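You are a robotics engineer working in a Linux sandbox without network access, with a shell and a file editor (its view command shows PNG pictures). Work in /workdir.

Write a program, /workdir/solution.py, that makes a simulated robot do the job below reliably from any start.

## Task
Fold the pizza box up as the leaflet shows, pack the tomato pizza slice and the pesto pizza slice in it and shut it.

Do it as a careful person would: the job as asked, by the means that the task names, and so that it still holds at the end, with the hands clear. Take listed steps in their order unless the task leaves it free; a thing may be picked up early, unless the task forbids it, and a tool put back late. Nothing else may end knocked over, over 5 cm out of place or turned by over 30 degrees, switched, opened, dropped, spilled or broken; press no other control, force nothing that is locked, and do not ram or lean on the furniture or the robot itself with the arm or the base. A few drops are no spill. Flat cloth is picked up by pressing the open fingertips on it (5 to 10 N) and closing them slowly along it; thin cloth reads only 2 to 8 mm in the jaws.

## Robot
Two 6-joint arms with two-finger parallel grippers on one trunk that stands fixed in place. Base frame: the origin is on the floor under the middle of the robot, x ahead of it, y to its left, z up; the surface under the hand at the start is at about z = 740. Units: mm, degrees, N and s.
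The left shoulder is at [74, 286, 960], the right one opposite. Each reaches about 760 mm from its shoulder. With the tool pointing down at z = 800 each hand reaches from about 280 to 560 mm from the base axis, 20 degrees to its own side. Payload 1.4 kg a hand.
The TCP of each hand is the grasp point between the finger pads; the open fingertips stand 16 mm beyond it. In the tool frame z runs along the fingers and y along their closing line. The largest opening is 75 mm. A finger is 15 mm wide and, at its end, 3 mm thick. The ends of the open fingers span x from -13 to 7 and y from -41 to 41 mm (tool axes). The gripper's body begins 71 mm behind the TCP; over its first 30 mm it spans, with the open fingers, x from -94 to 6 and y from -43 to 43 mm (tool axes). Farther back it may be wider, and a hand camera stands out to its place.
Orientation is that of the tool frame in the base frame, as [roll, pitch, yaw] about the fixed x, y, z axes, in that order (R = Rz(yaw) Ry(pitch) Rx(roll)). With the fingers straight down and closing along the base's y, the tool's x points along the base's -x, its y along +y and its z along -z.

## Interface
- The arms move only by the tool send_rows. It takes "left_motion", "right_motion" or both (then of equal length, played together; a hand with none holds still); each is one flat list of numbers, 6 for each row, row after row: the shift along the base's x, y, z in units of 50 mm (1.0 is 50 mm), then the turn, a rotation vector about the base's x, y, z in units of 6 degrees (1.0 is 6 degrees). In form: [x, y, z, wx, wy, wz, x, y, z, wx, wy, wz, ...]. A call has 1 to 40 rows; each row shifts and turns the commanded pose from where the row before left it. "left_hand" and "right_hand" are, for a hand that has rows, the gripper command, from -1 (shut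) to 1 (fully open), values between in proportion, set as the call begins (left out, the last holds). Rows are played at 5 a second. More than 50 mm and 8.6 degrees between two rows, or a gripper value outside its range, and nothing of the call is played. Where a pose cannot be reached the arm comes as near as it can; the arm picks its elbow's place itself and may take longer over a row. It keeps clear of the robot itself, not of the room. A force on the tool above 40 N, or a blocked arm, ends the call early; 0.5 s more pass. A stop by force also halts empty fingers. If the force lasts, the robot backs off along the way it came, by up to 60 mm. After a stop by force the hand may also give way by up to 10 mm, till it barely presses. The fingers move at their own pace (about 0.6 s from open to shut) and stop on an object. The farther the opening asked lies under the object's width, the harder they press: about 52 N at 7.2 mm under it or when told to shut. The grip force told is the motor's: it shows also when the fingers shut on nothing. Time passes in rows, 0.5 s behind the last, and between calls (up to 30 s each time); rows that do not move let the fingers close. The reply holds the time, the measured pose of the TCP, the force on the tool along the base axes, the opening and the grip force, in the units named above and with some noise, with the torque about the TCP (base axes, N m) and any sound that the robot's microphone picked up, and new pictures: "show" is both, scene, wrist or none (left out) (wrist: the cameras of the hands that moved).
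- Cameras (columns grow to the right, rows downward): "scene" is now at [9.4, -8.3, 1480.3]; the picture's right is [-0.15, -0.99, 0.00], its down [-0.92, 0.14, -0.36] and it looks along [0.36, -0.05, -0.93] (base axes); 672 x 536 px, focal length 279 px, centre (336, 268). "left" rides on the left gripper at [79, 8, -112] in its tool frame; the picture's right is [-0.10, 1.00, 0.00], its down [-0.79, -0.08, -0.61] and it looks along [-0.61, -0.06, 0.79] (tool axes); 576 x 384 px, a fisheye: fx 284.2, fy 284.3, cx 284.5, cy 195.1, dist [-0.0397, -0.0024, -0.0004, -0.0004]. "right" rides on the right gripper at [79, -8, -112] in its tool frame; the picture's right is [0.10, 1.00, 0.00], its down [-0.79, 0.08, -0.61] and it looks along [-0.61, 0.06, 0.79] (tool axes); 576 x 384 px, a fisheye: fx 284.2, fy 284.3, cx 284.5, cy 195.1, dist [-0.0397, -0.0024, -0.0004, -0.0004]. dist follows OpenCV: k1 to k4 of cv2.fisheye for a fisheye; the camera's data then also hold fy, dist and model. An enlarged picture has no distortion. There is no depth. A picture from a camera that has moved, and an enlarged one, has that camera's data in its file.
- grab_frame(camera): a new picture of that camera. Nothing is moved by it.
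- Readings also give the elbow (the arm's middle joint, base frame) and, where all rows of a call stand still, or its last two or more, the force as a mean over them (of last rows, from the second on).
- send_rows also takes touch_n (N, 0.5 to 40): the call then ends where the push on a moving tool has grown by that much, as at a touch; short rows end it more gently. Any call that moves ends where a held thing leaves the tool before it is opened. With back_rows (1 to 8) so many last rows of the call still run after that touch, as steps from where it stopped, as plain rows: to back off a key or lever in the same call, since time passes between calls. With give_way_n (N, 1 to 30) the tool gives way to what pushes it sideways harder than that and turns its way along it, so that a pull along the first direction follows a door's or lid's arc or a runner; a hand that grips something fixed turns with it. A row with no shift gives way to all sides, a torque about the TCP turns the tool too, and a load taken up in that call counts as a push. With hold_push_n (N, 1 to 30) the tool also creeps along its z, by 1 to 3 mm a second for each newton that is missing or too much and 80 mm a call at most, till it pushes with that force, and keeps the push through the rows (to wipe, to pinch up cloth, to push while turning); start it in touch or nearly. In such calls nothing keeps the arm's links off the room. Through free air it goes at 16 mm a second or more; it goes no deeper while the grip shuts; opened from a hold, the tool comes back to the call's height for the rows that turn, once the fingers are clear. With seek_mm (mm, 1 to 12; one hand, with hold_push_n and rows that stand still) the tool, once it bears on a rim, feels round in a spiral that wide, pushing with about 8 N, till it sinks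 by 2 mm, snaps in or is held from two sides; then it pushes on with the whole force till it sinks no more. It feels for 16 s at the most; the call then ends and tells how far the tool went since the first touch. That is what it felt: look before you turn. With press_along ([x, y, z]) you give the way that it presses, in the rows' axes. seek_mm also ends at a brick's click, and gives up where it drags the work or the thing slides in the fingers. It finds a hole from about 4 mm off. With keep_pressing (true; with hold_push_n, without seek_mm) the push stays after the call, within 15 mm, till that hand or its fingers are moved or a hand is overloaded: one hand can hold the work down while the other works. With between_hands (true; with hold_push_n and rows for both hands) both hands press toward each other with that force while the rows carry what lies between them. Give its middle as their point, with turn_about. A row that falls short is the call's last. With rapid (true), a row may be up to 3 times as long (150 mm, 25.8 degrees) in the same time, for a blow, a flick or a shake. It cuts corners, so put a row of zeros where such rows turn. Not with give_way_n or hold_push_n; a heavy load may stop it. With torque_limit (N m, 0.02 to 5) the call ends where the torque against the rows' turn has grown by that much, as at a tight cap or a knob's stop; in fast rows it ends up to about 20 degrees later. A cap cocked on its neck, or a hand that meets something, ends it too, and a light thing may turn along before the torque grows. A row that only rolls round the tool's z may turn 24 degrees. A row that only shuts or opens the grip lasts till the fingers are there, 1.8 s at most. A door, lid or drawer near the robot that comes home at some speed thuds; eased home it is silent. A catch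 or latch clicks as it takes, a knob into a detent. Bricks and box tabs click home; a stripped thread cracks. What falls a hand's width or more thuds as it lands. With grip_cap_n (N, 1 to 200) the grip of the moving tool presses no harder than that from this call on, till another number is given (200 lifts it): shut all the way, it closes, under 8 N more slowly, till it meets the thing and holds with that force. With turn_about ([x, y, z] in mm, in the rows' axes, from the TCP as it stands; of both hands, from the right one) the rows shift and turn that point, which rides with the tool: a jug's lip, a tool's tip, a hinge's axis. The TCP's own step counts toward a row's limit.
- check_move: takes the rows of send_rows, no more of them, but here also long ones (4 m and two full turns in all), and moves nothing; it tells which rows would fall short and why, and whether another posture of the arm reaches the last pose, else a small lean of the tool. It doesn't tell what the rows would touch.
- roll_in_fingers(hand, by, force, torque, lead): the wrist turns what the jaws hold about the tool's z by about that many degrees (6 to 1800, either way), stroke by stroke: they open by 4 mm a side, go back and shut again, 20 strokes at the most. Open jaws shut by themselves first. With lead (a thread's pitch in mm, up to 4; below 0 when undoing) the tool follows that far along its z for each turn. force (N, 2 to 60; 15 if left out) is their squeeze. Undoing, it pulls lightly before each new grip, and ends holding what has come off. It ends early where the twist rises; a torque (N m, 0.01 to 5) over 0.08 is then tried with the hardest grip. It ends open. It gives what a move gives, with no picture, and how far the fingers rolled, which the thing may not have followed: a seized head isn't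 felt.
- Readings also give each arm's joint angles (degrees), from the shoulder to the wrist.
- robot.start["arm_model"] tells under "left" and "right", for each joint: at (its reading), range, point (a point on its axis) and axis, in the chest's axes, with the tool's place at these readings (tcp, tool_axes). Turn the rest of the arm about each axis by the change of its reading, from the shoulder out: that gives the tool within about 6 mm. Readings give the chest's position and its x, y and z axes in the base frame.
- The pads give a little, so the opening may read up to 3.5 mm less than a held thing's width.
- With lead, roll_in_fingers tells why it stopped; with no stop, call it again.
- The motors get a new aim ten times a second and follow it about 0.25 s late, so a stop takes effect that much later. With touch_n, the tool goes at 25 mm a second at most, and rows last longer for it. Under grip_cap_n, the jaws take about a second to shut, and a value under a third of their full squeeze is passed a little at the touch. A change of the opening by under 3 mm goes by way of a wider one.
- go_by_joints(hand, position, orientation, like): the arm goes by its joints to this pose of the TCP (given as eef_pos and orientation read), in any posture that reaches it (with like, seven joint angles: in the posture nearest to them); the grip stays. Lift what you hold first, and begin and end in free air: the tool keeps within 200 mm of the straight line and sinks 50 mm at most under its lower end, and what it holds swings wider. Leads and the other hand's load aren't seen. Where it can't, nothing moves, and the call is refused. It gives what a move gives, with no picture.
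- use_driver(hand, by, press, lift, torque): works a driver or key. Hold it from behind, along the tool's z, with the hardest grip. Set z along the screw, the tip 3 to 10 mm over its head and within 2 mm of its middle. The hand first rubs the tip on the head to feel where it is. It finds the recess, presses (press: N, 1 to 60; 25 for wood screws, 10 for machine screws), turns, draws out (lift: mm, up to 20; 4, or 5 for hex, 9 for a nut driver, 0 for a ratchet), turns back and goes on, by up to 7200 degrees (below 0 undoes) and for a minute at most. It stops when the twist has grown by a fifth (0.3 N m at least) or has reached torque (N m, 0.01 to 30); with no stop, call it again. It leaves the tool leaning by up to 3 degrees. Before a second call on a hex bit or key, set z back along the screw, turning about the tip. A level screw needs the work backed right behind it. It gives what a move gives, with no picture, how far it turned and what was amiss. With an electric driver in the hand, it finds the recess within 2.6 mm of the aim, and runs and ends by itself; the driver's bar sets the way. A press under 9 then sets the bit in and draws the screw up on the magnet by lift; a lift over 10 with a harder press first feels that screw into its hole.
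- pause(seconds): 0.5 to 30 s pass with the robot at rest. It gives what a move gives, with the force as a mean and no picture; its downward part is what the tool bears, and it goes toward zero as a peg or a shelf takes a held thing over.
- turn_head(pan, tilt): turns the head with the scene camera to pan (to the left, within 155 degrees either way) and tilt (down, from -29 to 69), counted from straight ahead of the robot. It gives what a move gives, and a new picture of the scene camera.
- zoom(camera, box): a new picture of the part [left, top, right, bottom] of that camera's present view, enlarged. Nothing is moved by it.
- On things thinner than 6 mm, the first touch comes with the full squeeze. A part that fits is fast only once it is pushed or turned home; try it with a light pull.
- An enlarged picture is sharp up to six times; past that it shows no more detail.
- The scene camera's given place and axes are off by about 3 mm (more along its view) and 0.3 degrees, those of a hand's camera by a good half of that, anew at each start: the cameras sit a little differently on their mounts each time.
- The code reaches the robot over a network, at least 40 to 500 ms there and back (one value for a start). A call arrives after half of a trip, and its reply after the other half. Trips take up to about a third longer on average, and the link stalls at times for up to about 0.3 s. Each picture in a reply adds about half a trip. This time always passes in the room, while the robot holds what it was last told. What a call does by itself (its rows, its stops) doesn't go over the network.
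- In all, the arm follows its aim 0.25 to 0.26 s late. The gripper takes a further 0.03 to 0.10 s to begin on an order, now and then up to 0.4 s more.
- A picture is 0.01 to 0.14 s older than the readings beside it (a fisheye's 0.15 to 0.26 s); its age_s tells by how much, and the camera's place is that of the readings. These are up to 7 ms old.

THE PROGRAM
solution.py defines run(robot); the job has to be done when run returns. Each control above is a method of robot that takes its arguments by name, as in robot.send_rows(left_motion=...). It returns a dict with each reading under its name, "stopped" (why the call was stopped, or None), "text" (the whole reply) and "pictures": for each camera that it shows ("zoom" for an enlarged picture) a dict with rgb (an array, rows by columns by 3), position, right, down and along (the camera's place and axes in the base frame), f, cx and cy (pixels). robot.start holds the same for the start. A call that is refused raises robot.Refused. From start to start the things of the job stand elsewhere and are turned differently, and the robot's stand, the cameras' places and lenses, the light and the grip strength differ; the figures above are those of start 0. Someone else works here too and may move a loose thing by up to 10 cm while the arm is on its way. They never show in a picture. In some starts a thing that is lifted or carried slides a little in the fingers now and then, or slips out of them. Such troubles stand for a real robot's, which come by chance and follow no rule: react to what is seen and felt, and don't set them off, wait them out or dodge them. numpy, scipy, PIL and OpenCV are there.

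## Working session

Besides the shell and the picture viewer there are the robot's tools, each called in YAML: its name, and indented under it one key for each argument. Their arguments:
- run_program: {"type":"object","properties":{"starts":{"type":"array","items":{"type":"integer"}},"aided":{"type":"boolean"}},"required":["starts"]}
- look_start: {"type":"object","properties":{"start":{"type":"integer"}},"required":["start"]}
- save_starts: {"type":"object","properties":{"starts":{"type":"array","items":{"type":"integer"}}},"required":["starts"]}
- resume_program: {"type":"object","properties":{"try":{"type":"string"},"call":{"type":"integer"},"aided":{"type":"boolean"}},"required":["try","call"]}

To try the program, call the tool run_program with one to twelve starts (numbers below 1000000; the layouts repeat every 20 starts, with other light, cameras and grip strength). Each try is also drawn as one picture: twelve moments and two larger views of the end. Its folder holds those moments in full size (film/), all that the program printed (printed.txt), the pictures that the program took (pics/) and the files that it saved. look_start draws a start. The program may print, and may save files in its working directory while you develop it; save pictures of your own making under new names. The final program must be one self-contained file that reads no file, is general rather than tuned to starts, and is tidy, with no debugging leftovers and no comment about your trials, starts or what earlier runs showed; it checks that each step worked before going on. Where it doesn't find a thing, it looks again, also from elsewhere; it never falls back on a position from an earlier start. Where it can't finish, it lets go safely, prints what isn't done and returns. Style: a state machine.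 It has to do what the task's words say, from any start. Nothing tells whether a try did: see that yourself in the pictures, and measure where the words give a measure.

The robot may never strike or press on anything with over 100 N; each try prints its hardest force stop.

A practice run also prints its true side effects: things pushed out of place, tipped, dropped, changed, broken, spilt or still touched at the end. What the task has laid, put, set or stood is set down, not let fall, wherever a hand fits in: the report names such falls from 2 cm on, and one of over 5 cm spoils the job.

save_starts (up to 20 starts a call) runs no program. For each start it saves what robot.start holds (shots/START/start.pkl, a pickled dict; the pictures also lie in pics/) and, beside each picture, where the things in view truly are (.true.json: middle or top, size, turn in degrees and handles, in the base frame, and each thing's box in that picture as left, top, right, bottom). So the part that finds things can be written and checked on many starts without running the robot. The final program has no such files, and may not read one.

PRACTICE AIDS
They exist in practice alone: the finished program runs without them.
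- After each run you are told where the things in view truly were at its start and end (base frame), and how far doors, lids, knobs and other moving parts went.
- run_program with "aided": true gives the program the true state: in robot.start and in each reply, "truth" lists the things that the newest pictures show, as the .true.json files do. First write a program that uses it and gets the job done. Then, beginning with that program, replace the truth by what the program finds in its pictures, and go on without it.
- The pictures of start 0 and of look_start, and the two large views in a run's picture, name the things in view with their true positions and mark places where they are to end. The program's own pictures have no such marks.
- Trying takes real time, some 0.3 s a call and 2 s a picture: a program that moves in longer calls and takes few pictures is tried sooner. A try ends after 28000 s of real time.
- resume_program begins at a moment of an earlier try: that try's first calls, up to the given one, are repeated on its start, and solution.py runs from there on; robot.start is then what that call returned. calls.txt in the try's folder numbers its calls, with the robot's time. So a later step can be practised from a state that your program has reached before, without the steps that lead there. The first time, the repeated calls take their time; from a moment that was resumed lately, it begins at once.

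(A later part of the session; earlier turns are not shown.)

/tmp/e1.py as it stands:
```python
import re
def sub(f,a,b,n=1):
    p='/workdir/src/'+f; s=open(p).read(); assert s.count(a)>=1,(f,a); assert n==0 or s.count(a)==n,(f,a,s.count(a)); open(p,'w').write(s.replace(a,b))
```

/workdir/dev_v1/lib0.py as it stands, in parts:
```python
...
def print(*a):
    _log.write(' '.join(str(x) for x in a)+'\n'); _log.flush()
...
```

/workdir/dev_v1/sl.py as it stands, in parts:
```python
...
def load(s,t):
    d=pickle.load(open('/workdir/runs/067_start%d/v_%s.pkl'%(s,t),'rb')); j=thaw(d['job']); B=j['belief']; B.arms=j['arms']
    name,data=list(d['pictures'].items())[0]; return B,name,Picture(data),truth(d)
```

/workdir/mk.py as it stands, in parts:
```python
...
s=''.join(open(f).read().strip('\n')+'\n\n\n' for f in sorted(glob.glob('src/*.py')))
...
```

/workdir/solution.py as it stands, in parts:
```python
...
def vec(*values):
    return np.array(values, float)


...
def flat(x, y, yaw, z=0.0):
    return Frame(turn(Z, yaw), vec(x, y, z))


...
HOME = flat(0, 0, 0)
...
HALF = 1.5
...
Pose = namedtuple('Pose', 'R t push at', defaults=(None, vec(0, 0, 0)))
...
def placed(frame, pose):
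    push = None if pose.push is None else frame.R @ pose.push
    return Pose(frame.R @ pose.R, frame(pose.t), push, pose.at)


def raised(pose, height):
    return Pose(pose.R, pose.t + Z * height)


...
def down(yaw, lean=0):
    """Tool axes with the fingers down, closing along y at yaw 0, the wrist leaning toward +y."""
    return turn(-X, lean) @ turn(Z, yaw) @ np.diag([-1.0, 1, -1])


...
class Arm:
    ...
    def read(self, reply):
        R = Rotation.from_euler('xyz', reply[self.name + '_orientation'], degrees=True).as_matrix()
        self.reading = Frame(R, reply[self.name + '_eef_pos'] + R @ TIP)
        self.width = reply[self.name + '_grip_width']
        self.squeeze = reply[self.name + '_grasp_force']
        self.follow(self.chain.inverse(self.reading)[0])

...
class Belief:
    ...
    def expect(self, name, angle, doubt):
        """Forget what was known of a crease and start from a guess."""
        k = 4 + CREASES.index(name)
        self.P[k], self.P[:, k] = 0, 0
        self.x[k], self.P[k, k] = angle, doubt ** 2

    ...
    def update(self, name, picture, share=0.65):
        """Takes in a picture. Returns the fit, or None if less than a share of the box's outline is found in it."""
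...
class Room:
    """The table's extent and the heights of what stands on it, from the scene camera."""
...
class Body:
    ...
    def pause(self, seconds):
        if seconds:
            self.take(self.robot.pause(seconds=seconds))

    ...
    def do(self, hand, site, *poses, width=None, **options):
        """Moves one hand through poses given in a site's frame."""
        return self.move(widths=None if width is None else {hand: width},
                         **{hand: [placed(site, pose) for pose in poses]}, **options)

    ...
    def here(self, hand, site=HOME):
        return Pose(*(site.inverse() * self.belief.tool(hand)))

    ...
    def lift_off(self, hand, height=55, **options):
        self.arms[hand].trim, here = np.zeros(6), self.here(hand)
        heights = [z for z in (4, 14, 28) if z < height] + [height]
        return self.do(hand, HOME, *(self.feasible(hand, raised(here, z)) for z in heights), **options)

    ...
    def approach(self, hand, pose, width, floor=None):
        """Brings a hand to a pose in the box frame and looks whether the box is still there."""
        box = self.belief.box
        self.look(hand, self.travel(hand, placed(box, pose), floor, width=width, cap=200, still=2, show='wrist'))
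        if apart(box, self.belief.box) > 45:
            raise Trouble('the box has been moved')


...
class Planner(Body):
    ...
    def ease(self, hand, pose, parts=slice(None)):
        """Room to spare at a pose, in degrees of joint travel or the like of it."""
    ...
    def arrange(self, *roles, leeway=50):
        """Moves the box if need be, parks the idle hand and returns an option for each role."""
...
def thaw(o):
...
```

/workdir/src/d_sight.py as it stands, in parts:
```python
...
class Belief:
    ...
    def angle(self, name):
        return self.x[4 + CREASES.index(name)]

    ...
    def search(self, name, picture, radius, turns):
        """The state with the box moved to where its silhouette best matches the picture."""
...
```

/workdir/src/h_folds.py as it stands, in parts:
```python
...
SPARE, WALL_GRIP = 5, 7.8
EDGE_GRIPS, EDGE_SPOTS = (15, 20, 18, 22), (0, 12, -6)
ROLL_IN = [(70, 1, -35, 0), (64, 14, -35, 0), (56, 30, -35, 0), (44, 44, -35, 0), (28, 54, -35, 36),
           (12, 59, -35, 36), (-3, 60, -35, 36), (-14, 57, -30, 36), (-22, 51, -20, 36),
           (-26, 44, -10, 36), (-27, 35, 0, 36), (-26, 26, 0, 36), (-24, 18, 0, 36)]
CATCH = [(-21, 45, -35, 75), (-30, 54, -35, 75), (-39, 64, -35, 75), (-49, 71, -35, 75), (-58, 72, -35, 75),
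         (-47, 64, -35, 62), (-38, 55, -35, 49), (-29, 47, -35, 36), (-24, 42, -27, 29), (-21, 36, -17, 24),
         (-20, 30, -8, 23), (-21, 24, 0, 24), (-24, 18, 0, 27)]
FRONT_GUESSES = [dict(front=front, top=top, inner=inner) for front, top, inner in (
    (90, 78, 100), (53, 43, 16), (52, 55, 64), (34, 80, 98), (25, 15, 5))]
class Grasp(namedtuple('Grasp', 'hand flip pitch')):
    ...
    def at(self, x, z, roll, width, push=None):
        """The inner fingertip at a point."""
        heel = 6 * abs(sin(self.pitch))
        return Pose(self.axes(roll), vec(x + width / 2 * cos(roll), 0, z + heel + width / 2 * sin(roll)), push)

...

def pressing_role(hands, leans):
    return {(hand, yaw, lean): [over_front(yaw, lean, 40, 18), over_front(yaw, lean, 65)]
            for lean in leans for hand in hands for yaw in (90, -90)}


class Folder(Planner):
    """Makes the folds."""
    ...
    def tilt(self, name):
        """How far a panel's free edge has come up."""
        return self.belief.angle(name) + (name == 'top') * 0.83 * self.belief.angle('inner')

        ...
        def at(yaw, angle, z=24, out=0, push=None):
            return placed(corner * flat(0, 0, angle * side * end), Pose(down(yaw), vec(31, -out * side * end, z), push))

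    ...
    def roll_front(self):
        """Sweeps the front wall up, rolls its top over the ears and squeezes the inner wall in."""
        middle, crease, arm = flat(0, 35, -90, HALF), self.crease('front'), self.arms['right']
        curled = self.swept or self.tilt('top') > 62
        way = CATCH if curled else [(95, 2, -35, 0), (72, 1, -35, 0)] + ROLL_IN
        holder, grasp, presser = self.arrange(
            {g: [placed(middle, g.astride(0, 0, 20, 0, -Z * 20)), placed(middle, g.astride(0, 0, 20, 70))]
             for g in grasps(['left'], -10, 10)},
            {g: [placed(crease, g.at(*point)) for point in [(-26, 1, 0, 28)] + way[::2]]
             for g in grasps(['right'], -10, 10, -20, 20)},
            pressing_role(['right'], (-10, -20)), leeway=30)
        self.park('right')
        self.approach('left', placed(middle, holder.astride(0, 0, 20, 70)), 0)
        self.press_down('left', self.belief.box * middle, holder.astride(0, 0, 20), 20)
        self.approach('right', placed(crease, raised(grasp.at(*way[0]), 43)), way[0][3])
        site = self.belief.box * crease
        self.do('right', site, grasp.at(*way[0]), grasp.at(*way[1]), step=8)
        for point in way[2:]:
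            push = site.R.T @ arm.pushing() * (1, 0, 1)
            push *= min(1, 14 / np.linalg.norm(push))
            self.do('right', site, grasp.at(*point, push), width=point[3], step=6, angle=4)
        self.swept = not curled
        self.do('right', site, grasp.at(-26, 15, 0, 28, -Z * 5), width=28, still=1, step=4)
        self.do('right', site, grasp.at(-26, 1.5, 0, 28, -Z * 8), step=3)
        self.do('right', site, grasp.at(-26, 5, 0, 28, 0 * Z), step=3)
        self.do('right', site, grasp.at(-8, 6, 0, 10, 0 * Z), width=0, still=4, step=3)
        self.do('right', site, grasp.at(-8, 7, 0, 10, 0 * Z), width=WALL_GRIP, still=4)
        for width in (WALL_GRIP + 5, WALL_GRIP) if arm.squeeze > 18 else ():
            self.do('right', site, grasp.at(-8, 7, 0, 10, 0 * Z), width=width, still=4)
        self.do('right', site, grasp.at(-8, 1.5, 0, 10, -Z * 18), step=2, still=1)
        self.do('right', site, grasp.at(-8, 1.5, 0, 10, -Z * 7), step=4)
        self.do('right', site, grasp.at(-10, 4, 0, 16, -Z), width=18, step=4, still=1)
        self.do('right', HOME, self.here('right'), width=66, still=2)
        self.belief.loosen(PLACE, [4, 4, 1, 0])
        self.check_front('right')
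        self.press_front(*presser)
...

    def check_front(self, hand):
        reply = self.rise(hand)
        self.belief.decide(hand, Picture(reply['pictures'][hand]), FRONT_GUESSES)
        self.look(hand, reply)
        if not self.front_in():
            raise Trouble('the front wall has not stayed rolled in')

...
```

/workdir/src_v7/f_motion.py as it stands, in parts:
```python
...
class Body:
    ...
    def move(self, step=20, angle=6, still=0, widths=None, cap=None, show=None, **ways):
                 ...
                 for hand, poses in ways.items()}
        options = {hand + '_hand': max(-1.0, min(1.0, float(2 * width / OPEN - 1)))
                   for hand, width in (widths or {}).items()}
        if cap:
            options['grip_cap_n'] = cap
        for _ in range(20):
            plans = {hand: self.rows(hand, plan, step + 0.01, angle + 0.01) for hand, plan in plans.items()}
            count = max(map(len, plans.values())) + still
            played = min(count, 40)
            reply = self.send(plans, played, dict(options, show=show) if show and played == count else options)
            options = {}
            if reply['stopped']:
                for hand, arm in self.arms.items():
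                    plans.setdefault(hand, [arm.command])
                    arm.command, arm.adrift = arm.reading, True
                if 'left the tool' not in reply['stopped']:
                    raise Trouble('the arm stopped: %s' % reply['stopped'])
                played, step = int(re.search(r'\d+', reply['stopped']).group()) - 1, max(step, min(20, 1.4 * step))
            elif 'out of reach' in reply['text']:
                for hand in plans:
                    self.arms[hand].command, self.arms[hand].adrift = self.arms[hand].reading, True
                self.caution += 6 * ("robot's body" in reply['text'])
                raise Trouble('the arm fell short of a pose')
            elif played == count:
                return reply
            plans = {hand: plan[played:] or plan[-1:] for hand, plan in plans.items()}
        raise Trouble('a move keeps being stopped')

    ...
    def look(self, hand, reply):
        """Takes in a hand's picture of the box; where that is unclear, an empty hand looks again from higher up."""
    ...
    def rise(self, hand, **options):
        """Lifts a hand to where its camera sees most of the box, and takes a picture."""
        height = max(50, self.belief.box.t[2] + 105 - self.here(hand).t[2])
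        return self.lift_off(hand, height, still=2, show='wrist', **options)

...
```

```bash
cd /workdir; cp -r src src_v8; python3 - <<'PY'
exec(open('/tmp/e1.py').read())
f='h_folds.py'
sub(f,"(-20, 30, -8, 23), (-21, 24, 0, 24), (-24, 18, 0, 27)]\n","(-20, 30, -8, 23), (-21, 24, 0, 24), (-22, 18, 0, 24)]\nRIDGE, RIDGE_PUSH = [(45, 28), (25, 37), (13, 42.5), (0, 44)], vec(0, 11, -20)\n")
sub(f,'''def pressing_role(hands, leans):''','''def ridge_way(yaw):
    """Shut fingertips that tip the front wall up by its ridge, and then bear on the ridge."""
    return ([Pose(down(yaw, -40), vec(0, -86.6 - x, z + HALF)) for x, z in RIDGE],
            [Pose(down(yaw, lean), vec(0, -82.5, 42), RIDGE_PUSH) for lean in (-40, -20, -5)])


def pressing_role(hands, leans):''')
sub(f,'''        holder, grasp, presser = self.arrange(''','''        holder, grasp, presser, (_, yaw) = self.arrange(''')
sub(f,'''            pressing_role(['right'], (-10, -20)), leeway=30)
''','''            pressing_role(['right'], (-10, -20)),
            {('right', yaw): sum(ridge_way(yaw), []) * curled for yaw in (90, -90)}, leeway=30)
''')
sub(f,'''        self.approach('right', placed(crease, raised(grasp.at(*way[0]), 43)), way[0][3])
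''','''        if curled:
            self.set_top(yaw)
        self.approach('right', placed(crease, raised(grasp.at(*way[0]), 43)), way[0][3])
''')
sub(f,'''        self.do('right', site, grasp.at(-26, 15, 0, 28, -Z * 5), width=28, still=1, step=4)
        self.do('right', site, grasp.at(-26, 1.5, 0, 28, -Z * 8), step=3)
        self.do('right', site, grasp.at(-26, 5, 0, 28, 0 * Z), step=3)
        self.do('right', site, grasp.at(-8, 6, 0, 10, 0 * Z), width=0, still=4, step=3)
        self.do('right', site, grasp.at(-8, 7, 0, 10, 0 * Z), width=WALL_GRIP, still=4)
''','''        span = 24 if curled else 28
        self.do('right', site, grasp.at(2 - span, 15, 0, span, -Z * 5), width=span, still=1, step=4)
        self.do('right', site, grasp.at(2 - span, 1.5, 0, span, -Z * 8), step=3)
        self.do('right', site, grasp.at(2 - span, 5, 0, span, 0 * Z), step=3)
        self.do('right', site, grasp.at(-8, 6, 0, 10, 0 * Z), width=0, still=4, step=3)
        if arm.width > 25:
            self.do('right', HOME, self.here('right'), width=66, still=2)
            self.check_front('right')
        self.do('right', site, grasp.at(-8, 7, 0, 10, 0 * Z), width=WALL_GRIP, still=4)
''')
sub(f,'''    def check_front(self, hand):''','''    def set_top(self, yaw):
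        """Bends the front wall's narrow top alone, so that the tabs will reach down to their slots."""
        sweep, bear = ridge_way(yaw)
        self.approach('right', raised(sweep[0], 45), 0)
        self.do('right', self.belief.box, *sweep, step=6)
        for pose in bear:
            self.do('right', self.belief.box, pose, step=6, angle=3)
        self.pause(10)
        self.do('right', self.belief.box, bear[-1]._replace(push=-Z), step=8)
        self.lift_off('right', 30)
        self.belief.expect('top', 52, 8)

    def check_front(self, hand):''')
PY
python3 mk.py dev lid_edges runs/080_start46/cp_front_wall_254.pkl runs/080_start47/cp_front_wall_298.pkl; cat > t/rg.py <<'EOF'
import os,sys
os.chdir('/tmp'); exec(open('/workdir/solution.py').read())
n,t,st,room=pickle.load(open('/workdir/runs/080_start46/cp_front_wall_254.pkl','rb')); J=thaw(st); J.belief.arms=J.arms; J.belief.room=Room.__new__(Room); J.room.__dict__.update(room)
for spot in (flat(345,100,0,740),flat(315,100,0,740),flat(375,100,0,740),flat(345,100,20,740),flat(345,100,-20,740)):
  for yaw in (90,-90):
    print(spot.t,yaw,[round(J.ease('right',placed(spot,p))) for p in sum(ridge_way(yaw),[])])
EOF
python3 t/rg.py
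```

```text
[345. 100. 740.] 90 [49, 52, 53, 53, 20, 21, 16]
[345. 100. 740.] -90 [0, -4, -6, -8, -9, -10, -14]
[315. 100. 740.] 90 [38, 38, 38, 38, 21, 22, 17]
[315. 100. 740.] -90 [-3, -7, -9, -12, -12, -13, -17]
[375. 100. 740.] 90 [56, 57, 58, 59, 19, 20, 16]
[375. 100. 740.] -90 [2, -1, -4, -6, -6, -7, -11]
[345. 100. 740.] 90 [39, 43, 45, 47, 17, 17, 15]
[345. 100. 740.] -90 [29, 25, 23, 21, 14, 15, 10]
[345. 100. 740.] 90 [23, 26, 28, 31, 22, 24, 17]
[345. 100. 740.] -90 [-34, -36, -38, -39, -39, -39, -40]
```

resume_program:
  try: "080_start46"
  call: 254
  aided: true

```text
start 46: the program ran to its end; ended at 834 s after 15 calls; force stops 0; side effects: pizza is still touched; pizza roll is still touched; picture: runs/081_start46/film.png
truly, at the start (base frame, mm): pizza box middle [356.0, 120.0, 741.0], turned 1.0 degrees; tomato pizza slice middle [458.0, -245.0, 763.0], turned -113.0 degrees; pizza box inside top [356.0, 122.0, 743.0], turned 1.0 degrees; pesto pizza slice middle [547.0, -290.0, 763.0], turned -120.0 degrees; pizza box left side middle [256.0, 119.0, 741.0], turned to 0.0 degrees (shut 90.0, open 0.0); pizza box front wall middle [358.0, 15.0, 741.0], turned to -0.0 degrees (shut 90.0, open 0.0); pizza box left front ear middle [258.0, 13.0, 741.0], turned to 0.0 degrees (shut 90.0, open 0.0); pizza box wall top middle [358.0, -7.0, 741.0], turned to 0.0 degrees (shut 90.0, open 0.0); pizza box back wall middle [354.0, 226.0, 741.0], turned to -0.0 degrees (shut 90.0, open 0.0); pizza box inner wall middle [358.0, -28.0, 741.0], turned to 0.0 degrees (shut 90.0, open 0.0); pizza box right side middle [456.0, 122.0, 741.0], turned to 0.0 degrees (shut 90.0, open 0.0); pizza box left back ear middle [255.0, 223.0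, 741.0], turned to 0.0 degrees (shut 90.0, open 0.0); pizza box right front ear middle [457.0, 16.0, 741.0], turned to 0.0 degrees (shut 90.0, open 0.0); pizza box right back ear middle [454.0, 226.0, 741.0], turned to 0.0 degrees (shut 90.0, open 0.0); slim beaker middle [400.0, -790.0, 796.0], turned -90.0 degrees; pizza box lid middle [353.0, 326.0, 741.0], turned to 0.0 degrees (shut 90.0, open 0.0)
truly, at the end (base frame, mm): pizza box middle [345.0, 107.0, 741.0], turned 0.0 degrees; tomato pizza slice middle [458.0, -245.0, 763.0], turned -113.0 degrees; pizza box inside top [345.0, 109.0, 743.0], turned 0.0 degrees; pesto pizza slice middle [547.0, -290.0, 763.0], turned -120.0 degrees; pizza box wall top middle [345.0, 25.0, 779.0], turned to 80.2 degrees (shut 90.0, open 0.0); pizza box inner wall middle [345.0, 36.0, 763.0], turned to 73.7 degrees (shut 90.0, open 0.0); pizza box front wall middle [346.0, 21.0, 760.0], turned to 91.1 degrees (shut 90.0, open 0.0); pizza box back wall middle [344.0, 212.0, 741.0], turned to 0.2 degrees (shut 90.0, open 0.0); pizza box left front ear middle [286.0, 25.0, 761.0], turned to 93.9 degrees (shut 90.0, open 0.0); pizza box right front ear middle [404.0, 26.0, 760.0], turned to 95.1 degrees (shut 90.0, open 0.0); pizza box left back ear middle [283.0, 190.0, 760.0], turned to 88.8 degrees (shut 90.0, open 0.0); pizza box right back ear middle [404.0, 191.0, 759.0], turned to 88.3 degrees (shut 90.0, open 0.0); pizza box left side middle [263.0, 107.0, 760.0], turned to 87.9 degrees (shut 90.0, open 0.0); pizza box right side middle [426.0, 108.0, 760.0], turned to 90.7 degrees (shut 90.0, open 0.0); pizza box lid middle [344.0, 312.0, 741.0], turned to -0.1 degrees (shut 90.0, open 0.0); pizza box left lid wing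 middle [253.0, 314.0, 742.0], turned to 0.0 degrees (shut 90.0, open 0.0)
truly, parts that move: pizza box left side turns from 90 (shut) to 0 (open) degrees: 0 at the start, 0 to 145.1 on the way, 87.9 at the end; pizza box front wall turns from 90 (shut) to 0 (open) degrees: -0 at the start, -0 to 91.1 on the way, 91.1 at the end; pizza box left front ear turns from 90 (shut) to 0 (open) degrees: 0 at the start, -26 to 149.7 on the way, 93.9 at the end; pizza box wall top turns from 90 (shut) to 0 (open) degrees: 0 at the start, -1.2 to 98.5 on the way, 80.2 at the end; pizza box back wall turns from 90 (shut) to 0 (open) degrees: -0 at the start, -0.8 to 0.9 on the way, 0.2 at the end; pizza box inner wall turns from 90 (shut) to 0 (open) degrees: 0 at the start, -0.5 to 132.6 on the way, 73.7 at the end; pizza box right side turns from 90 (shut) to 0 (open) degrees: 0 at the start, 0 to 151.9 on the way, 90.7 at the end; pizza box left back ear turns from 90 (shut) to 0 (open) degrees: 0 at the start, -26 to 149.2 on the way, 88.8 at the end
front_wall: the arm fell short of a pose
recover: the arm fell short of a pose
recover: the arm fell short of a pose
recover: the arm fell short of a pose
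recover: the arm fell short of a pose
recover: the arm fell short of a pose
recover: the arm fell short of a pose
Not done: the front wall is not rolled in with its tabs home; the wings and the flap of the lid are not folded; the back wall is not up; the slices are not both packed; the lid is not shut.
give_up: the arm fell short of a pose
```

```bash
cd /workdir; W=260 sh L 081_start46; sh V 081_start46 0 999 front,top,inner | grep -v "LOOK"
```

```text
 NOTE 262 right hand out of reach, approached as far as the arm can: row 7 (row 7: the arm would meet the other arm; short by 5.0 mm and 1.0 degrees)
262 TROUBLE in front_wall [front_wall:1967, roll_front:1496, set_top:1531] the arm fell short of a pose
 NOTE 263 right hand out of reach, approached as far as the arm can: row 1 (row 1: the arm would meet the other arm; short by 4.0 mm and 1.0 degrees)
263 TROUBLE in recover [recover:1920, let_go:1911] the arm fell short of a pose
 NOTE 264 right hand out of reach, approached as far as the arm can: row 1 (row 1: the arm would meet the other arm; short by 4.0 mm and 1.0 degrees)
264 TROUBLE in recover [recover:1920, let_go:1911] the arm fell short of a pose
 NOTE 265 right hand out of reach, approached as far as the arm can: row 1 (row 1: the arm would meet the other arm; short by 4.0 mm and 1.0 degrees)
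265 TROUBLE in recover [recover:1920, let_go:1911] the arm fell short of a pose
 NOTE 266 right hand out of reach, approached as far as the arm can: row 1 (row 1: the arm would meet the other arm; short by 4.0 mm and 1.0 degrees)
266 TROUBLE in recover [recover:1920, let_go:1911] the arm fell short of a pose
 NOTE 267 right hand out of reach, approached as far as the arm can: row 1 (row 1: the arm would meet the other arm; short by 4.0 mm and 1.0 degrees)
267 TROUBLE in recover [recover:1920, let_go:1911] the arm fell short of a pose
 NOTE 268 right hand out of reach, approached as far as the arm can: row 1 (row 1: the arm would meet the other arm; short by 4.0 mm and 1.0 degrees)
268 TROUBLE in recover [recover:1920, let_go:1911] the arm fell short of a pose
 NOTE 269 right hand out of reach, approached as far as the arm can: row 1 (row 1: the arm would meet the other arm; short by 4.0 mm and 1.0 degrees)
 ARRANGE ('left', -1, 0), 'right', -1, 0), ('right', 90, -10), ('right', 90)) at [345.1 105.8 0.7] 0.0s
255 travel l[-2 38 74] w0.0 g42 F[0 -1 -1] W1 T(345,106,0,0,0) front=52 inner=79 top=18
256 press_down l[-2 39 14] w0.0 g42 F[0 -1 -1] W0 T(345,106,0,0,0) front=52 inner=79 top=18
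257 press_down l[-3 42 -2] w0.0 g43 F[-1 0 -19] W16 T(345,106,0,0,0) front=52 inner=79 top=18
258 travel l[-3 42 -2] w0.0 g42 F[-1 0 -19] W15 r[-3 -129 75] w0.0 g43 F[0 1 -1] W0 T(345,106,0,0,0) front=52 inner=79 top=18
259 set_top l[-1 42 -2] w0.0 g43 F[-1 0 -19] W16 r[-1 -91 44] w0.0 g42 F[0 2 -2] W5 T(345,106,0,0,0) front=77 inner=79 top=23
260 set_top l[-1 42 -2] w0.0 g42 F[-1 0 -19] W16 r[-8 -73 41] w0.0 g43 F[0 7 -15] W18 T(345,107,0,0,0) front=91 inner=78 top=66
261 set_top l[-1 42 -2] w0.0 g42 F[-1 0 -19] W16 r[-7 -70 39] w0.0 g43 F[0 9 -17] W19 T(345,107,0,0,0) front=91 inner=76 top=72
262 set_top l[-1 42 -2] w0.0 g42 F[-1 0 -19] W17 r[-6 -68 37] w0.0 g42 F[0 8 -13] W18 T(345,107,0,0,0) front=91 inner=74 top=76
263 let_go l[-1 42 -2] w0.0 g43 F[-1 0 -19] W18 r[-5 -67 38] w0.0 g42 F[0 1 0] W18 T(345,107,0,0,0) front=91 inner=74 top=76
264 let_go l[-1 42 -2] w0.0 g43 F[-1 0 -19] W16 r[-5 -67 39] w0.0 g42 F[0 1 0] W17 T(345,107,0,0,0) front=91 inner=74 top=77
265 let_go l[-1 42 -2] w0.0 g43 F[-1 0 -19] W16 r[-5 -67 39] w0.0 g42 F[0 1 1] W17 T(345,107,0,0,0) front=91 inner=74 top=78
266 let_go l[-1 42 -2] w0.0 g42 F[-1 0 -19] W17 r[-5 -67 39] w0.0 g42 F[0 1 1] W18 T(345,107,0,0,0) front=91 inner=74 top=78
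267 let_go l[-1 42 -2] w0.0 g42 F[-1 0 -19] W17 r[-5 -67 39] w0.0 g42 F[0 0 1] W17 T(345,107,0,0,0) front=91 inner=74 top=79
268 let_go l[-1 42 -2] w0.0 g43 F[-1 0 -19] W17 r[-5 -67 39] w0.0 g42 F[0 0 1] W18 T(345,107,0,0,0) front=91 inner=74 top=80
269 let_go l[-1 42 -2] w0.0 g42 F[-1 0 -19] W16 r[-5 -67 39] w0.0 g42 F[0 1 1] W18 T(345,107,0,0,0) front=91 inner=74 top=80
```

```bash
cd /workdir; grep -h "out of reach" runs/*/log.txt | grep NOTE | sed 's/NOTE [0-9]*//; s/[0-9]\+\.[0-9]/N/g' | sort | uniq -c | sort -rn | head -40 | cut -c1-230; grep -l "NOTE.*out of reach" runs/07[5-9]*/log.txt runs/080*/log.txt
```

```text
     14    left hand out of reach, approached as far as the arm can: row 1 (row 1: the arm would meet the robot's body; short by N mm and N degrees)
      7    right hand out of reach, approached as far as the arm can: row 1 (row 1: the arm would meet the other arm; short by N mm and N degrees)
      6    left hand out of reach, approached as far as the arm can: row 17 (row 17: the arm would meet the robot's body; short by N mm and N degrees)
      3    left hand out of reach, approached as far as the arm can: row 11 (row 11: the arm would meet the robot's body; short by N mm and N degrees)
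      2    left hand out of reach, approached as far as the arm can: row 19 (row 19: the arm would meet the robot's body; short by N mm and N degrees)
      1   left hand out of reach, approached as far as the arm can: row 2 (row 2: the arm would meet the robot's body; short by N mm and N degrees)
      1   left hand out of reach, approached as far as the arm can: row 13 (row 13: joint 4 at its end (1 is at the shoulder); short by N mm and N degrees)
      1    right hand out of reach, approached as far as the arm can: row 7 (row 7: the arm would meet the other arm; short by N mm and N degrees)
      1    right hand out of reach, approached as far as the arm can: row 2 (row 2: the arm would meet the other arm; short by N mm and N degrees)
      1    left hand out of reach, approached as far as the arm can: row 9 (row 9: the arm would meet the robot's body; short by N mm and N degrees)
      1    left hand out of reach, approached as far as the arm can: row 7 (row 7: the arm would meet the robot's body; short by N mm and N degrees)
      1    left hand out of reach, approached as far as the arm can: row 5 (row 5: the arm would meet the robot's body; short by N mm and N degrees)
      1    left hand out of reach, approached as far as the arm can: row 4 (row 4: the arm would meet the robot's body; short by N mm and N degrees)
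      1    left hand out of reach, approached as far as the arm can: row 4 (row 4: the arm would meet the other arm; short by N mm and N degrees)
      1    left hand out of reach, approached as far as the arm can: row 4 (row 4: the arm is stretched; short by N mm and N degrees)
      1    left hand out of reach, approached as far as the arm can: row 30 (row 30: the arm would meet the robot's body; short by N mm and N degrees)
      1    left hand out of reach, approached as far as the arm can: row 3 (row 3: the arm would meet the robot's body; short by N mm and N degrees)
      1    left hand out of reach, approached as far as the arm can: row 3 (row 3: the arm would meet the other arm; short by N mm and N degrees)
      1    left hand out of reach, approached as far as the arm can: row 28 (row 28: the arm would meet the robot's body; short by N mm and N degrees)
      1    left hand out of reach, approached as far as the arm can: row 24 (row 24: the arm would meet the robot's body; short by N mm and N degrees)
      1    left hand out of reach, approached as far as the arm can: row 2 (row 2: the arm would meet the robot's body; short by N mm and N degrees)
      1    left hand out of reach, approached as far as the arm can: row 16 (row 16: the arm would meet the robot's body; short by N mm and N degrees)
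      1    left hand out of reach, approached as far as the arm can: row 16 (row 16: joint 4 at its end (1 is at the shoulder); short by N mm and N degrees)
runs/077_start36/log.txt
runs/079_start41/log.txt
runs/079_start43/log.txt
```

```bash
cd /workdir; python3 - <<'PY'
exec(open('/tmp/e1.py').read())
f='h_folds.py'
sub(f,"RIDGE, RIDGE_PUSH = [(45, 28), (25, 37), (13, 42.5), (0, 44)], vec(0, 11, -20)\n","RIDGE = [(45, 28), (25, 37), (13, 42.5), (0, 44)]\n")
sub(f,"[Pose(down(yaw, lean), vec(0, -82.5, 42), RIDGE_PUSH) for lean in (-40, -20, -5)])","[Pose(down(yaw, -40), vec(0, -83, 42), vec(0, 9, -18)), Pose(down(yaw, -18), vec(0, -82, 41), vec(0, 5, -24))])")
f='f_motion.py'
sub(f,'''            played = min(count, 40)
''','''            played, before = min(count, 40), {hand: self.arms[hand].command for hand in plans}
''')
sub(f,'''                for hand in plans:
                    self.arms[hand].command, self.arms[hand].adrift = self.arms[hand].reading, True
''','''                reached = int(re.search(r'out of reach\\D*(\\d+)', reply['text']).group(1))
                for hand, plan in plans.items():
                    self.arms[hand].command, self.arms[hand].adrift = [before[hand], *plan][:reached][-1], True
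''')
PY
python3 mk.py dev lid_edges runs/080_start46/cp_front_wall_254.pkl runs/080_start47/cp_front_wall_298.pkl; grep -n "out of reach" t/smoke.py
```

```text
(no output)
```

resume_program:
  try: "080_start46"
  call: 254
  aided: true

```text
start 46: the program crashed; ended at 932 s after 45 calls; force stops 0; side effects: none; picture: runs/082_start46/film.png
truly, at the start (base frame, mm): pizza box middle [356.0, 120.0, 741.0], turned 1.0 degrees; tomato pizza slice middle [458.0, -245.0, 763.0], turned -113.0 degrees; pizza box inside top [356.0, 122.0, 743.0], turned 1.0 degrees; pesto pizza slice middle [547.0, -290.0, 763.0], turned -120.0 degrees; pizza box left side middle [256.0, 119.0, 741.0], turned to 0.0 degrees (shut 90.0, open 0.0); pizza box front wall middle [358.0, 15.0, 741.0], turned to -0.0 degrees (shut 90.0, open 0.0); pizza box left front ear middle [258.0, 13.0, 741.0], turned to 0.0 degrees (shut 90.0, open 0.0); pizza box wall top middle [358.0, -7.0, 741.0], turned to 0.0 degrees (shut 90.0, open 0.0); pizza box back wall middle [354.0, 226.0, 741.0], turned to -0.0 degrees (shut 90.0, open 0.0); pizza box inner wall middle [358.0, -28.0, 741.0], turned to 0.0 degrees (shut 90.0, open 0.0); pizza box right side middle [456.0, 122.0, 741.0], turned to 0.0 degrees (shut 90.0, open 0.0); pizza box left back ear middle [255.0, 223.0, 741.0], turned to 0.0 degrees (shut 90.0, open 0.0); pizza box right front ear middle [457.0, 16.0, 741.0], turned to 0.0 degrees (shut 90.0, open 0.0); pizza box right back ear middle [454.0, 226.0, 741.0], turned to 0.0 degrees (shut 90.0, open 0.0); slim beaker middle [400.0, -790.0, 796.0], turned -90.0 degrees; pizza box lid middle [353.0, 326.0, 741.0], turned to 0.0 degrees (shut 90.0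, open 0.0)
truly, at the end (base frame, mm): pizza box middle [345.0, 109.0, 741.0], turned 0.0 degrees; tomato pizza slice middle [458.0, -245.0, 763.0], turned -113.0 degrees; pizza box inside top [345.0, 111.0, 743.0], turned 0.0 degrees; pesto pizza slice middle [547.0, -290.0, 763.0], turned -120.0 degrees; pizza box left back ear middle [283.0, 192.0, 761.0], turned to 88.7 degrees (shut 90.0, open 0.0); pizza box left side middle [262.0, 108.0, 760.0], turned to 86.9 degrees (shut 90.0, open 0.0); pizza box right back ear middle [404.0, 193.0, 760.0], turned to 88.2 degrees (shut 90.0, open 0.0); pizza box back wall middle [344.0, 214.0, 741.0], turned to 0.0 degrees (shut 90.0, open 0.0); pizza box right side middle [426.0, 109.0, 760.0], turned to 90.6 degrees (shut 90.0, open 0.0); pizza box inner wall middle [345.0, 18.0, 780.0], turned to 79.0 degrees (shut 90.0, open 0.0); pizza box left front ear middle [286.0, 24.0, 761.0], turned to 87.3 degrees (shut 90.0, open 0.0); pizza box wall top middle [345.0, 0.0, 774.0], turned to 41.1 degrees (shut 90.0, open 0.0); pizza box lid middle [344.0, 314.0, 741.0], turned to -0.0 degrees (shut 90.0, open 0.0); pizza box front wall middle [345.0, 11.0, 756.0], turned to 52.5 degrees (shut 90.0, open 0.0); pizza box left lid wing middle [253.0, 316.0, 742.0], turned to 0.0 degrees (shut 90.0, open 0.0); pizza box right front ear middle [404.0, 25.0, 760.0], turned to 88.1 degrees (shut 90.0, open 0.0)
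truly, parts that move: pizza box left side turns from 90 (shut) to 0 (open) degrees: 0 at the start, 0 to 88.4 on the way, 86.9 at the end; pizza box front wall turns from 90 (shut) to 0 (open) degrees: -0 at the start, -0 to 90.8 on the way, 52.5 at the end; pizza box left front ear turns from 90 (shut) to 0 (open) degrees: 0 at the start, 0 to 90.5 on the way, 87.3 at the end; pizza box wall top turns from 90 (shut) to 0 (open) degrees: 0 at the start, 0 to 82.3 on the way, 41.1 at the end; pizza box back wall turns from 90 (shut) to 0 (open) degrees: -0 at the start, -0 to 0.2 on the way, 0 at the end; pizza box inner wall turns from 90 (shut) to 0 (open) degrees: 0 at the start, 0 to 119.7 on the way, 79 at the end; pizza box right side turns from 90 (shut) to 0 (open) degrees: 0 at the start, 0 to 91 on the way, 90.6 at the end; pizza box left back ear turns from 90 (shut) to 0 (open) degrees: 0 at the start, 0 to 88.8 on the way, 88.7 at the end
front_wall: the front wall has not stayed rolled in
Traceback (most recent call last):
  File "solution.py", line 2128, in run
    JOB.run()
    ~~~~~~~^^
  File "solution.py", line 1898, in run
    state = getattr(self, state)()
  File "solution.py", line 2111, in g
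    try: r=f(s)
           ~^^^
  File "solution.py", line 1968, in front_wall
    self.roll_front()
    ~~~~~~~~~~~~~~~^^
  File "solution.py", line 1492, in roll_front
    {('right', yaw): sum(ridge_way(yaw), []) * curled for yaw in (90, -90)}, leeway=30)
                     ~~~~~~~~~~~~~~~~~~~~~~~~^~~~~~~~
TypeError: can't multiply sequence by non-int of type 'numpy.bool'
```

```bash
cd /workdir; W=200 sh L 082_start46; sh V 082_start46 0 999 front,top,inner | grep -v "LOOK" | sed 's/ l\[[^]]*\] w[0-9.]* g[0-9]* F\[[^]]*\] W[0-9]*//'
```

```text
289 TROUBLE in front_wall [front_wall:1968, roll_front:1522, check_front:1543] the front wall has not stayed rolled in
293 == recover t=898 T(345,109,0,0,0) d(-0,-3,1) inner 64/79 top 54/41
296 == survey t=910 T(345,109,0,0,0) d(1,-1,1) 
299 == calibrate t=931 T(345,109,0,0,0) d(1,-1,1) inner 48/79 top 61/41
299 TROUBLE in front_wall [front_wall:1968, roll_front:1492] cant multiply sequence by non-int of type numpy.bool
 ARRANGE ('left', -1, 0), 'right', -1, 0), ('right', 90, -10), ('right', 90)) at [345.1 105.8 0.7] 0.0s
255 travel T(345,106,0,0,0) front=52 inner=79 top=18
256 press_down T(345,106,0,0,0) front=52 inner=79 top=18
257 press_down T(345,106,0,0,0) front=52 inner=79 top=18
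258 travel r[-3 -129 75] w0.2 g42 F[0 0 1] W0 T(345,106,0,0,0) front=52 inner=79 top=18
259 set_top r[-1 -89 46] w0.2 g42 F[1 2 -3] W4 T(345,106,0,0,0) front=74 inner=79 top=26
260 set_top r[-4 -73 40] w0.2 g43 F[-1 3 -12] W13 T(345,106,0,0,0) front=91 inner=79 top=67
261 set_top r[-3 -72 36] w0.2 g43 F[0 3 -21] W19 T(345,107,0,0,0) front=91 inner=79 top=82
262 set_top r[-3 -71 36] w0.2 g42 F[0 3 -21] W19 T(345,107,0,0,0) front=91 inner=78 top=82
263 set_top r[-3 -79 42] w0.2 g43 F[0 0 -2] W3 T(345,107,0,0,0) front=81 inner=77 top=55
264 set_top r[-4 -76 73] w0.2 g42 F[0 0 2] W0 T(345,107,0,0,0) front=53 inner=76 top=42
265 travel r[0 -97 70] w75.0 g0 F[0 0 1] W1 T(345,107,0,0,0) front=53 inner=76 top=42
266 roll_front r[-1 -87 34] w75.0 g0 F[0 0 0] W0 T(345,107,0,0,0) front=53 inner=76 top=42
267 roll_front r[-1 -81 40] w75.0 g0 F[0 0 1] W1 T(345,107,0,0,0) front=53 inner=76 top=42
268 roll_front r[-2 -75 47] w75.0 g0 F[0 0 1] W1 T(345,107,0,0,0) front=57 inner=76 top=42
269 roll_front r[-1 -65 53] w75.1 g1 F[0 2 0] W3 T(345,107,0,0,0) front=73 inner=76 top=42
270 roll_front r[1 -64 53] w62.1 g0 F[1 3 0] W2 T(345,107,0,0,0) front=86 inner=76 top=42
271 roll_front r[1 -64 50] w49.0 g1 F[0 3 1] W2 T(345,107,0,0,0) front=90 inner=76 top=42
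272 roll_front r[0 -67 46] w36.5 g1 F[0 3 1] W2 T(345,107,0,0,0) front=91 inner=76 top=42
273 roll_front r[3 -72 42] w29.5 g1 F[0 3 1] W3 T(345,107,0,0,0) front=91 inner=76 top=42
274 roll_front r[3 -74 41] w23.7 g1 F[0 3 -1] W4 T(345,107,0,0,0) front=91 inner=76 top=42
275 roll_front r[3 -74 36] w23.7 g1 F[0 3 -3] W5 T(345,107,0,0,0) front=91 inner=76 top=42
276 roll_front r[3 -74 31] w23.7 g1 F[0 3 -4] W4 T(345,107,0,0,0) front=91 inner=81 top=46
277 roll_front r[1 -72 21] w23.8 g2 F[0 2 -4] W4 T(345,107,0,0,0) front=89 inner=91 top=50
278 roll_front r[-1 -77 10] w23.9 g0 F[0 0 -3] W1 T(345,107,0,0,0) front=88 inner=100 top=55
279 roll_front r[0 -77 -1] w23.9 g0 F[0 0 -7] W7 T(345,107,0,0,0) front=87 inner=101 top=54
280 roll_front r[0 -76 3] w24.0 g2 F[0 0 1] W4 T(345,107,0,0,0) front=87 inner=100 top=54
281 roll_front r[-1 -80 4] w8.3 g41 F[0 0 2] W2 T(345,107,0,0,0) front=91 inner=120 top=60
282 roll_front r[-2 -80 2] w8.3 g40 F[0 0 2] W2 T(345,107,0,0,0) front=91 inner=120 top=60
283 roll_front r[-2 -80 2] w12.7 g0 F[0 0 2] W2 T(345,107,0,0,0) front=90 inner=114 top=59
284 roll_front r[-2 -81 3] w8.2 g30 F[0 0 2] W0 T(345,107,0,0,0) front=91 inner=118 top=61
285 roll_front r[0 -84 -2] w8.2 g29 F[0 0 -17] W16 T(345,107,0,0,0) front=91 inner=118 top=61
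286 roll_front r[0 -83 0] w8.2 g29 F[0 0 -7] W5 T(345,107,0,0,0) front=90 inner=118 top=62
287 roll_front r[0 -82 1] w17.5 g1 F[0 0 0] W1 T(345,107,0,0,0) front=89 inner=108 top=60
288 roll_front r[2 -77 4] w66.5 g0 F[0 0 -2] W1 T(345,107,0,0,0) front=53 inner=79 top=41
289 rise r[2 -76 110] w66.5 g0 F[0 1 -3] W1 T(345,107,0,0,0) front=53 inner=79 top=41
290 let_go r[2 -76 114] w66.5 g0 F[0 1 -3] W1 T(345,107,0,0,0) front=53 inner=79 top=41
291 let_go r[2 -76 114] w66.5 g0 F[0 1 -3] W0 T(345,109,0,0,0) front=52 inner=79 top=41
292 let_go r[2 -76 114] w66.5 g0 F[0 1 -3] W1 T(345,109,0,0,0) front=52 inner=79 top=41
293 let_go r[2 -76 114] w66.5 g0 F[0 1 -3] W1 T(345,109,0,0,0) front=52 inner=79 top=41
294 travel r[2 -75 115] w66.5 g0 F[0 1 -3] W0 T(345,109,0,0,0) front=52 inner=79 top=41
295 travel T(345,109,0,0,0)
296 views T(345,109,0,0,0)
297 travel r[-58 -31 191] w66.5 g0 F[0 1 -2] W1 T(345,109,0,0,0) front=52 inner=79 top=41
298 travel T(345,109,0,0,0)
299 travel T(345,109,0,0,0) front=52 inner=79 top=41
```

```bash
cd /workdir; cp src_v8/h_folds.py src/h_folds.py; python3 - <<'PY'
exec(open('/tmp/e1.py').read())
f='h_folds.py'
sub(f,"ROLL_IN = [(70, 1, -35, 0), (64, 14, -35, 0), (56, 30, -35, 0), (44, 44, -35, 0), (28, 54, -35, 36),\n           (12, 59, -35, 36), (-3, 60, -35, 36), (-14, 57, -30, 36), (-22, 51, -20, 36),\n           (-26, 44, -10, 36), (-27, 35, 0, 36), (-26, 26, 0, 36), (-24, 18, 0, 36)]",
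"ROLL_IN = [(95, 2, -35, 0), (72, 1, -35, 0), (70, 1, -35, 0), (64, 14, -35, 0), (56, 30, -35, 0), (44, 44, -35, 0),\n           (28, 54, -35, 36), (12, 59, -35, 36), (-3, 60, -35, 36), (-14, 57, -30, 36), (-22, 51, -20, 36),\n           (-26, 44, -10, 36), (-27, 35, 0, 36), (-26, 26, 0, 36), (-24, 18, 0, 36)]")
sub(f,"(-20, 30, -8, 23), (-21, 24, 0, 24), (-24, 18, 0, 27)]\n","(-20, 30, -8, 23), (-21, 24, 0, 24), (-22, 18, 0, 24)]\nUNROLL = [(-28, 65, 0, 0), (-28, 6, 0, 0), (-7, 7, 0, 0), (15, 14, 0, 0), (40, 20, 0, 0), (58, 17, 0, 0), (68, 7, 0, 0)]\n")
sub(f,'''        curled = self.swept or self.tilt('top') > 62
        way = CATCH if curled else [(95, 2, -35, 0), (72, 1, -35, 0)] + ROLL_IN
''','''        curled = self.belief.angle('front') > 30
        way = CATCH if curled and self.swept else ROLL_IN
        span = 28 if self.tilt('top') < 25 and not curled else 24
''')
sub(f,"for point in [(-26, 1, 0, 28)] + way[::2]]","for point in [(-26, 1, 0, 28), UNROLL[-1]] + way[::2]]")
sub(f,'''        self.approach('right', placed(crease, raised(grasp.at(*way[0]), 43)), way[0][3])
''','''        if curled and not self.swept:
            self.unroll(grasp)
        self.approach('right', placed(crease, raised(grasp.at(*way[0]), 43)), way[0][3])
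''')
sub(f,'''        self.swept = not curled
        self.do('right', site, grasp.at(-26, 15, 0, 28, -Z * 5), width=28, still=1, step=4)
        self.do('right', site, grasp.at(-26, 1.5, 0, 28, -Z * 8), step=3)
        self.do('right', site, grasp.at(-26, 5, 0, 28, 0 * Z), step=3)
        self.do('right', site, grasp.at(-8, 6, 0, 10, 0 * Z), width=0, still=4, step=3)
        self.do('right', site, grasp.at(-8, 7, 0, 10, 0 * Z), width=WALL_GRIP, still=4)
''','''        self.swept = way is ROLL_IN
        self.do('right', site, grasp.at(2 - span, 15, 0, span, -Z * 5), width=span, still=1, step=4)
        self.do('right', site, grasp.at(2 - span, 1.5, 0, span, -Z * 8), step=3)
        self.do('right', site, grasp.at(2 - span, 5, 0, span, 0 * Z), step=3)
        self.do('right', site, grasp.at(-8, 6, 0, 10, 0 * Z), width=0, still=4, step=3)
        if arm.width > 25:
            self.do('right', HOME, self.here('right'), width=66, still=2)
            self.check_front('right')
        self.do('right', site, grasp.at(-8, 7, 0, 10, 0 * Z), width=WALL_GRIP, still=4)
''')
sub(f,'''    def check_front(self, hand):''','''    def unroll(self, grasp):
        """Smooths the front wall out again: its tabs stop short of the slots once it is curled too tightly."""
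        crease = self.crease('front')
        self.approach('right', placed(crease, grasp.at(*UNROLL[0])), 0)
        site = self.belief.box * crease
        self.do('right', site, *(grasp.at(*point) for point in UNROLL), step=8)
        self.do('right', site, grasp.at(*UNROLL[-1], -Z * 6), step=6)
        self.pause(15)
        for name in ('front', 'top', 'inner'):
            self.belief.expect(name, 18, 12)
        self.look('right', self.rise('right'))

    def check_front(self, hand):''')
PY
cat > dev/extra.py <<'EOF'
_rf=Folder.roll_front
def rf(s):
    if not LAST.get('once'): s.swept=False; LAST['once']=1
    return _rf(s)
Folder.roll_front=rf
EOF
python3 mk.py dev lid_edges runs/080_start46/cp_front_wall_254.pkl runs/080_start47/cp_front_wall_298.pkl
```

```text
(no output)
```

resume_program:
  try: "080_start46"
  call: 254
  aided: true

```text
start 46: the program ran to its end; ended at 1511 s after 267 calls; force stops 0; side effects: none; picture: runs/083_start46/film.png
truly, at the start (base frame, mm): pizza box middle [356.0, 120.0, 741.0], turned 1.0 degrees; tomato pizza slice middle [458.0, -245.0, 763.0], turned -113.0 degrees; pizza box inside top [356.0, 122.0, 743.0], turned 1.0 degrees; pesto pizza slice middle [547.0, -290.0, 763.0], turned -120.0 degrees; pizza box left side middle [256.0, 119.0, 741.0], turned to 0.0 degrees (shut 90.0, open 0.0); pizza box front wall middle [358.0, 15.0, 741.0], turned to -0.0 degrees (shut 90.0, open 0.0); pizza box left front ear middle [258.0, 13.0, 741.0], turned to 0.0 degrees (shut 90.0, open 0.0); pizza box wall top middle [358.0, -7.0, 741.0], turned to 0.0 degrees (shut 90.0, open 0.0); pizza box back wall middle [354.0, 226.0, 741.0], turned to -0.0 degrees (shut 90.0, open 0.0); pizza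 box inner wall middle [358.0, -28.0, 741.0], turned to 0.0 degrees (shut 90.0, open 0.0); pizza box right side middle [456.0, 122.0, 741.0], turned to 0.0 degrees (shut 90.0, open 0.0); pizza box left back ear middle [255.0, 223.0, 741.0], turned to 0.0 degrees (shut 90.0, open 0.0); pizza box right front ear middle [457.0, 16.0, 741.0], turned to 0.0 degrees (shut 90.0, open 0.0); pizza box right back ear middle [454.0, 226.0, 741.0], turned to 0.0 degrees (shut 90.0, open 0.0); slim beaker middle [400.0, -790.0, 796.0], turned -90.0 degrees; pizza box lid middle [353.0, 326.0, 741.0], turned to 0.0 degrees (shut 90.0, open 0.0)
truly, at the end (base frame, mm): pizza box middle [344.0, 124.0, 741.0], turned 0.0 degrees; tomato pizza slice middle [458.0, -245.0, 763.0], turned -113.0 degrees; pizza box inside top [344.0, 126.0, 743.0], turned 0.0 degrees; pesto pizza slice middle [547.0, -290.0, 763.0], turned -120.0 degrees; pizza box left back ear middle [283.0, 208.0, 761.0], turned to 88.4 degrees (shut 90.0, open 0.0); pizza box right back ear middle [404.0, 208.0, 760.0], turned to 87.9 degrees (shut 90.0, open 0.0); pizza box back wall middle [344.0, 229.0, 741.0], turned to 0.0 degrees (shut 90.0, open 0.0); pizza box inner wall middle [345.0, 3.0, 771.0], turned to 75.8 degrees (shut 90.0, open 0.0); pizza box left side middle [262.0, 124.0, 760.0], turned to 86.5 degrees (shut 90.0, open 0.0); pizza box right side middle [426.0, 125.0, 760.0], turned to 90.6 degrees (shut 90.0, open 0.0); pizza box left front ear middle [285.0, 39.0, 761.0], turned to 87.1 degrees (shut 90.0, open 0.0); pizza box front wall middle [345.0, 19.0, 746.0], turned to 13.4 degrees (shut 90.0, open 0.0); pizza box right front ear middle [404.0, 40.0, 760.0], turned to 87.6 degrees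 (shut 90.0, open 0.0); pizza box wall top middle [345.0, -1.0, 752.0], turned to 22.8 degrees (shut 90.0, open 0.0); pizza box lid middle [343.0, 329.0, 741.0], turned to -0.0 degrees (shut 90.0, open 0.0); pizza box left lid wing middle [252.0, 331.0, 742.0], turned to 0.0 degrees (shut 90.0, open 0.0)
truly, parts that move: pizza box left side turns from 90 (shut) to 0 (open) degrees: 0 at the start, 0 to 87.9 on the way, 86.5 at the end; pizza box front wall turns from 90 (shut) to 0 (open) degrees: -0 at the start, -0.1 to 51.9 on the way, 13.4 at the end; pizza box left front ear turns from 90 (shut) to 0 (open) degrees: 0 at the start, 0 to 88.8 on the way, 87.1 at the end; pizza box wall top turns from 90 (shut) to 0 (open) degrees: 0 at the start, -3.9 to 56.8 on the way, 22.8 at the end; pizza box back wall turns from 90 (shut) to 0 (open) degrees: -0 at the start, -0 to 0.2 on the way, 0 at the end; pizza box inner wall turns from 90 (shut) to 0 (open) degrees: 0 at the start, 0 to 129.7 on the way, 75.8 at the end; pizza box right side turns from 90 (shut) to 0 (open) degrees: 0 at the start, 0 to 91 on the way, 90.6 at the end; pizza box left back ear turns from 90 (shut) to 0 (open) degrees: 0 at the start, 0 to 88.8 on the way, 88.4 at the end
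front_wall: the front wall has not stayed rolled in
front_wall: the front wall has not stayed rolled in
front_wall: the front wall has not stayed rolled in
front_wall: the front wall has not stayed rolled in
front_wall: the front wall has not stayed rolled in
front_wall: the front wall has not stayed rolled in
front_wall: the front wall has not stayed rolled in
Not done: the front wall is not rolled in with its tabs home; the wings and the flap of the lid are not folded; the back wall is not up; the slices are not both packed; the lid is not shut.
```

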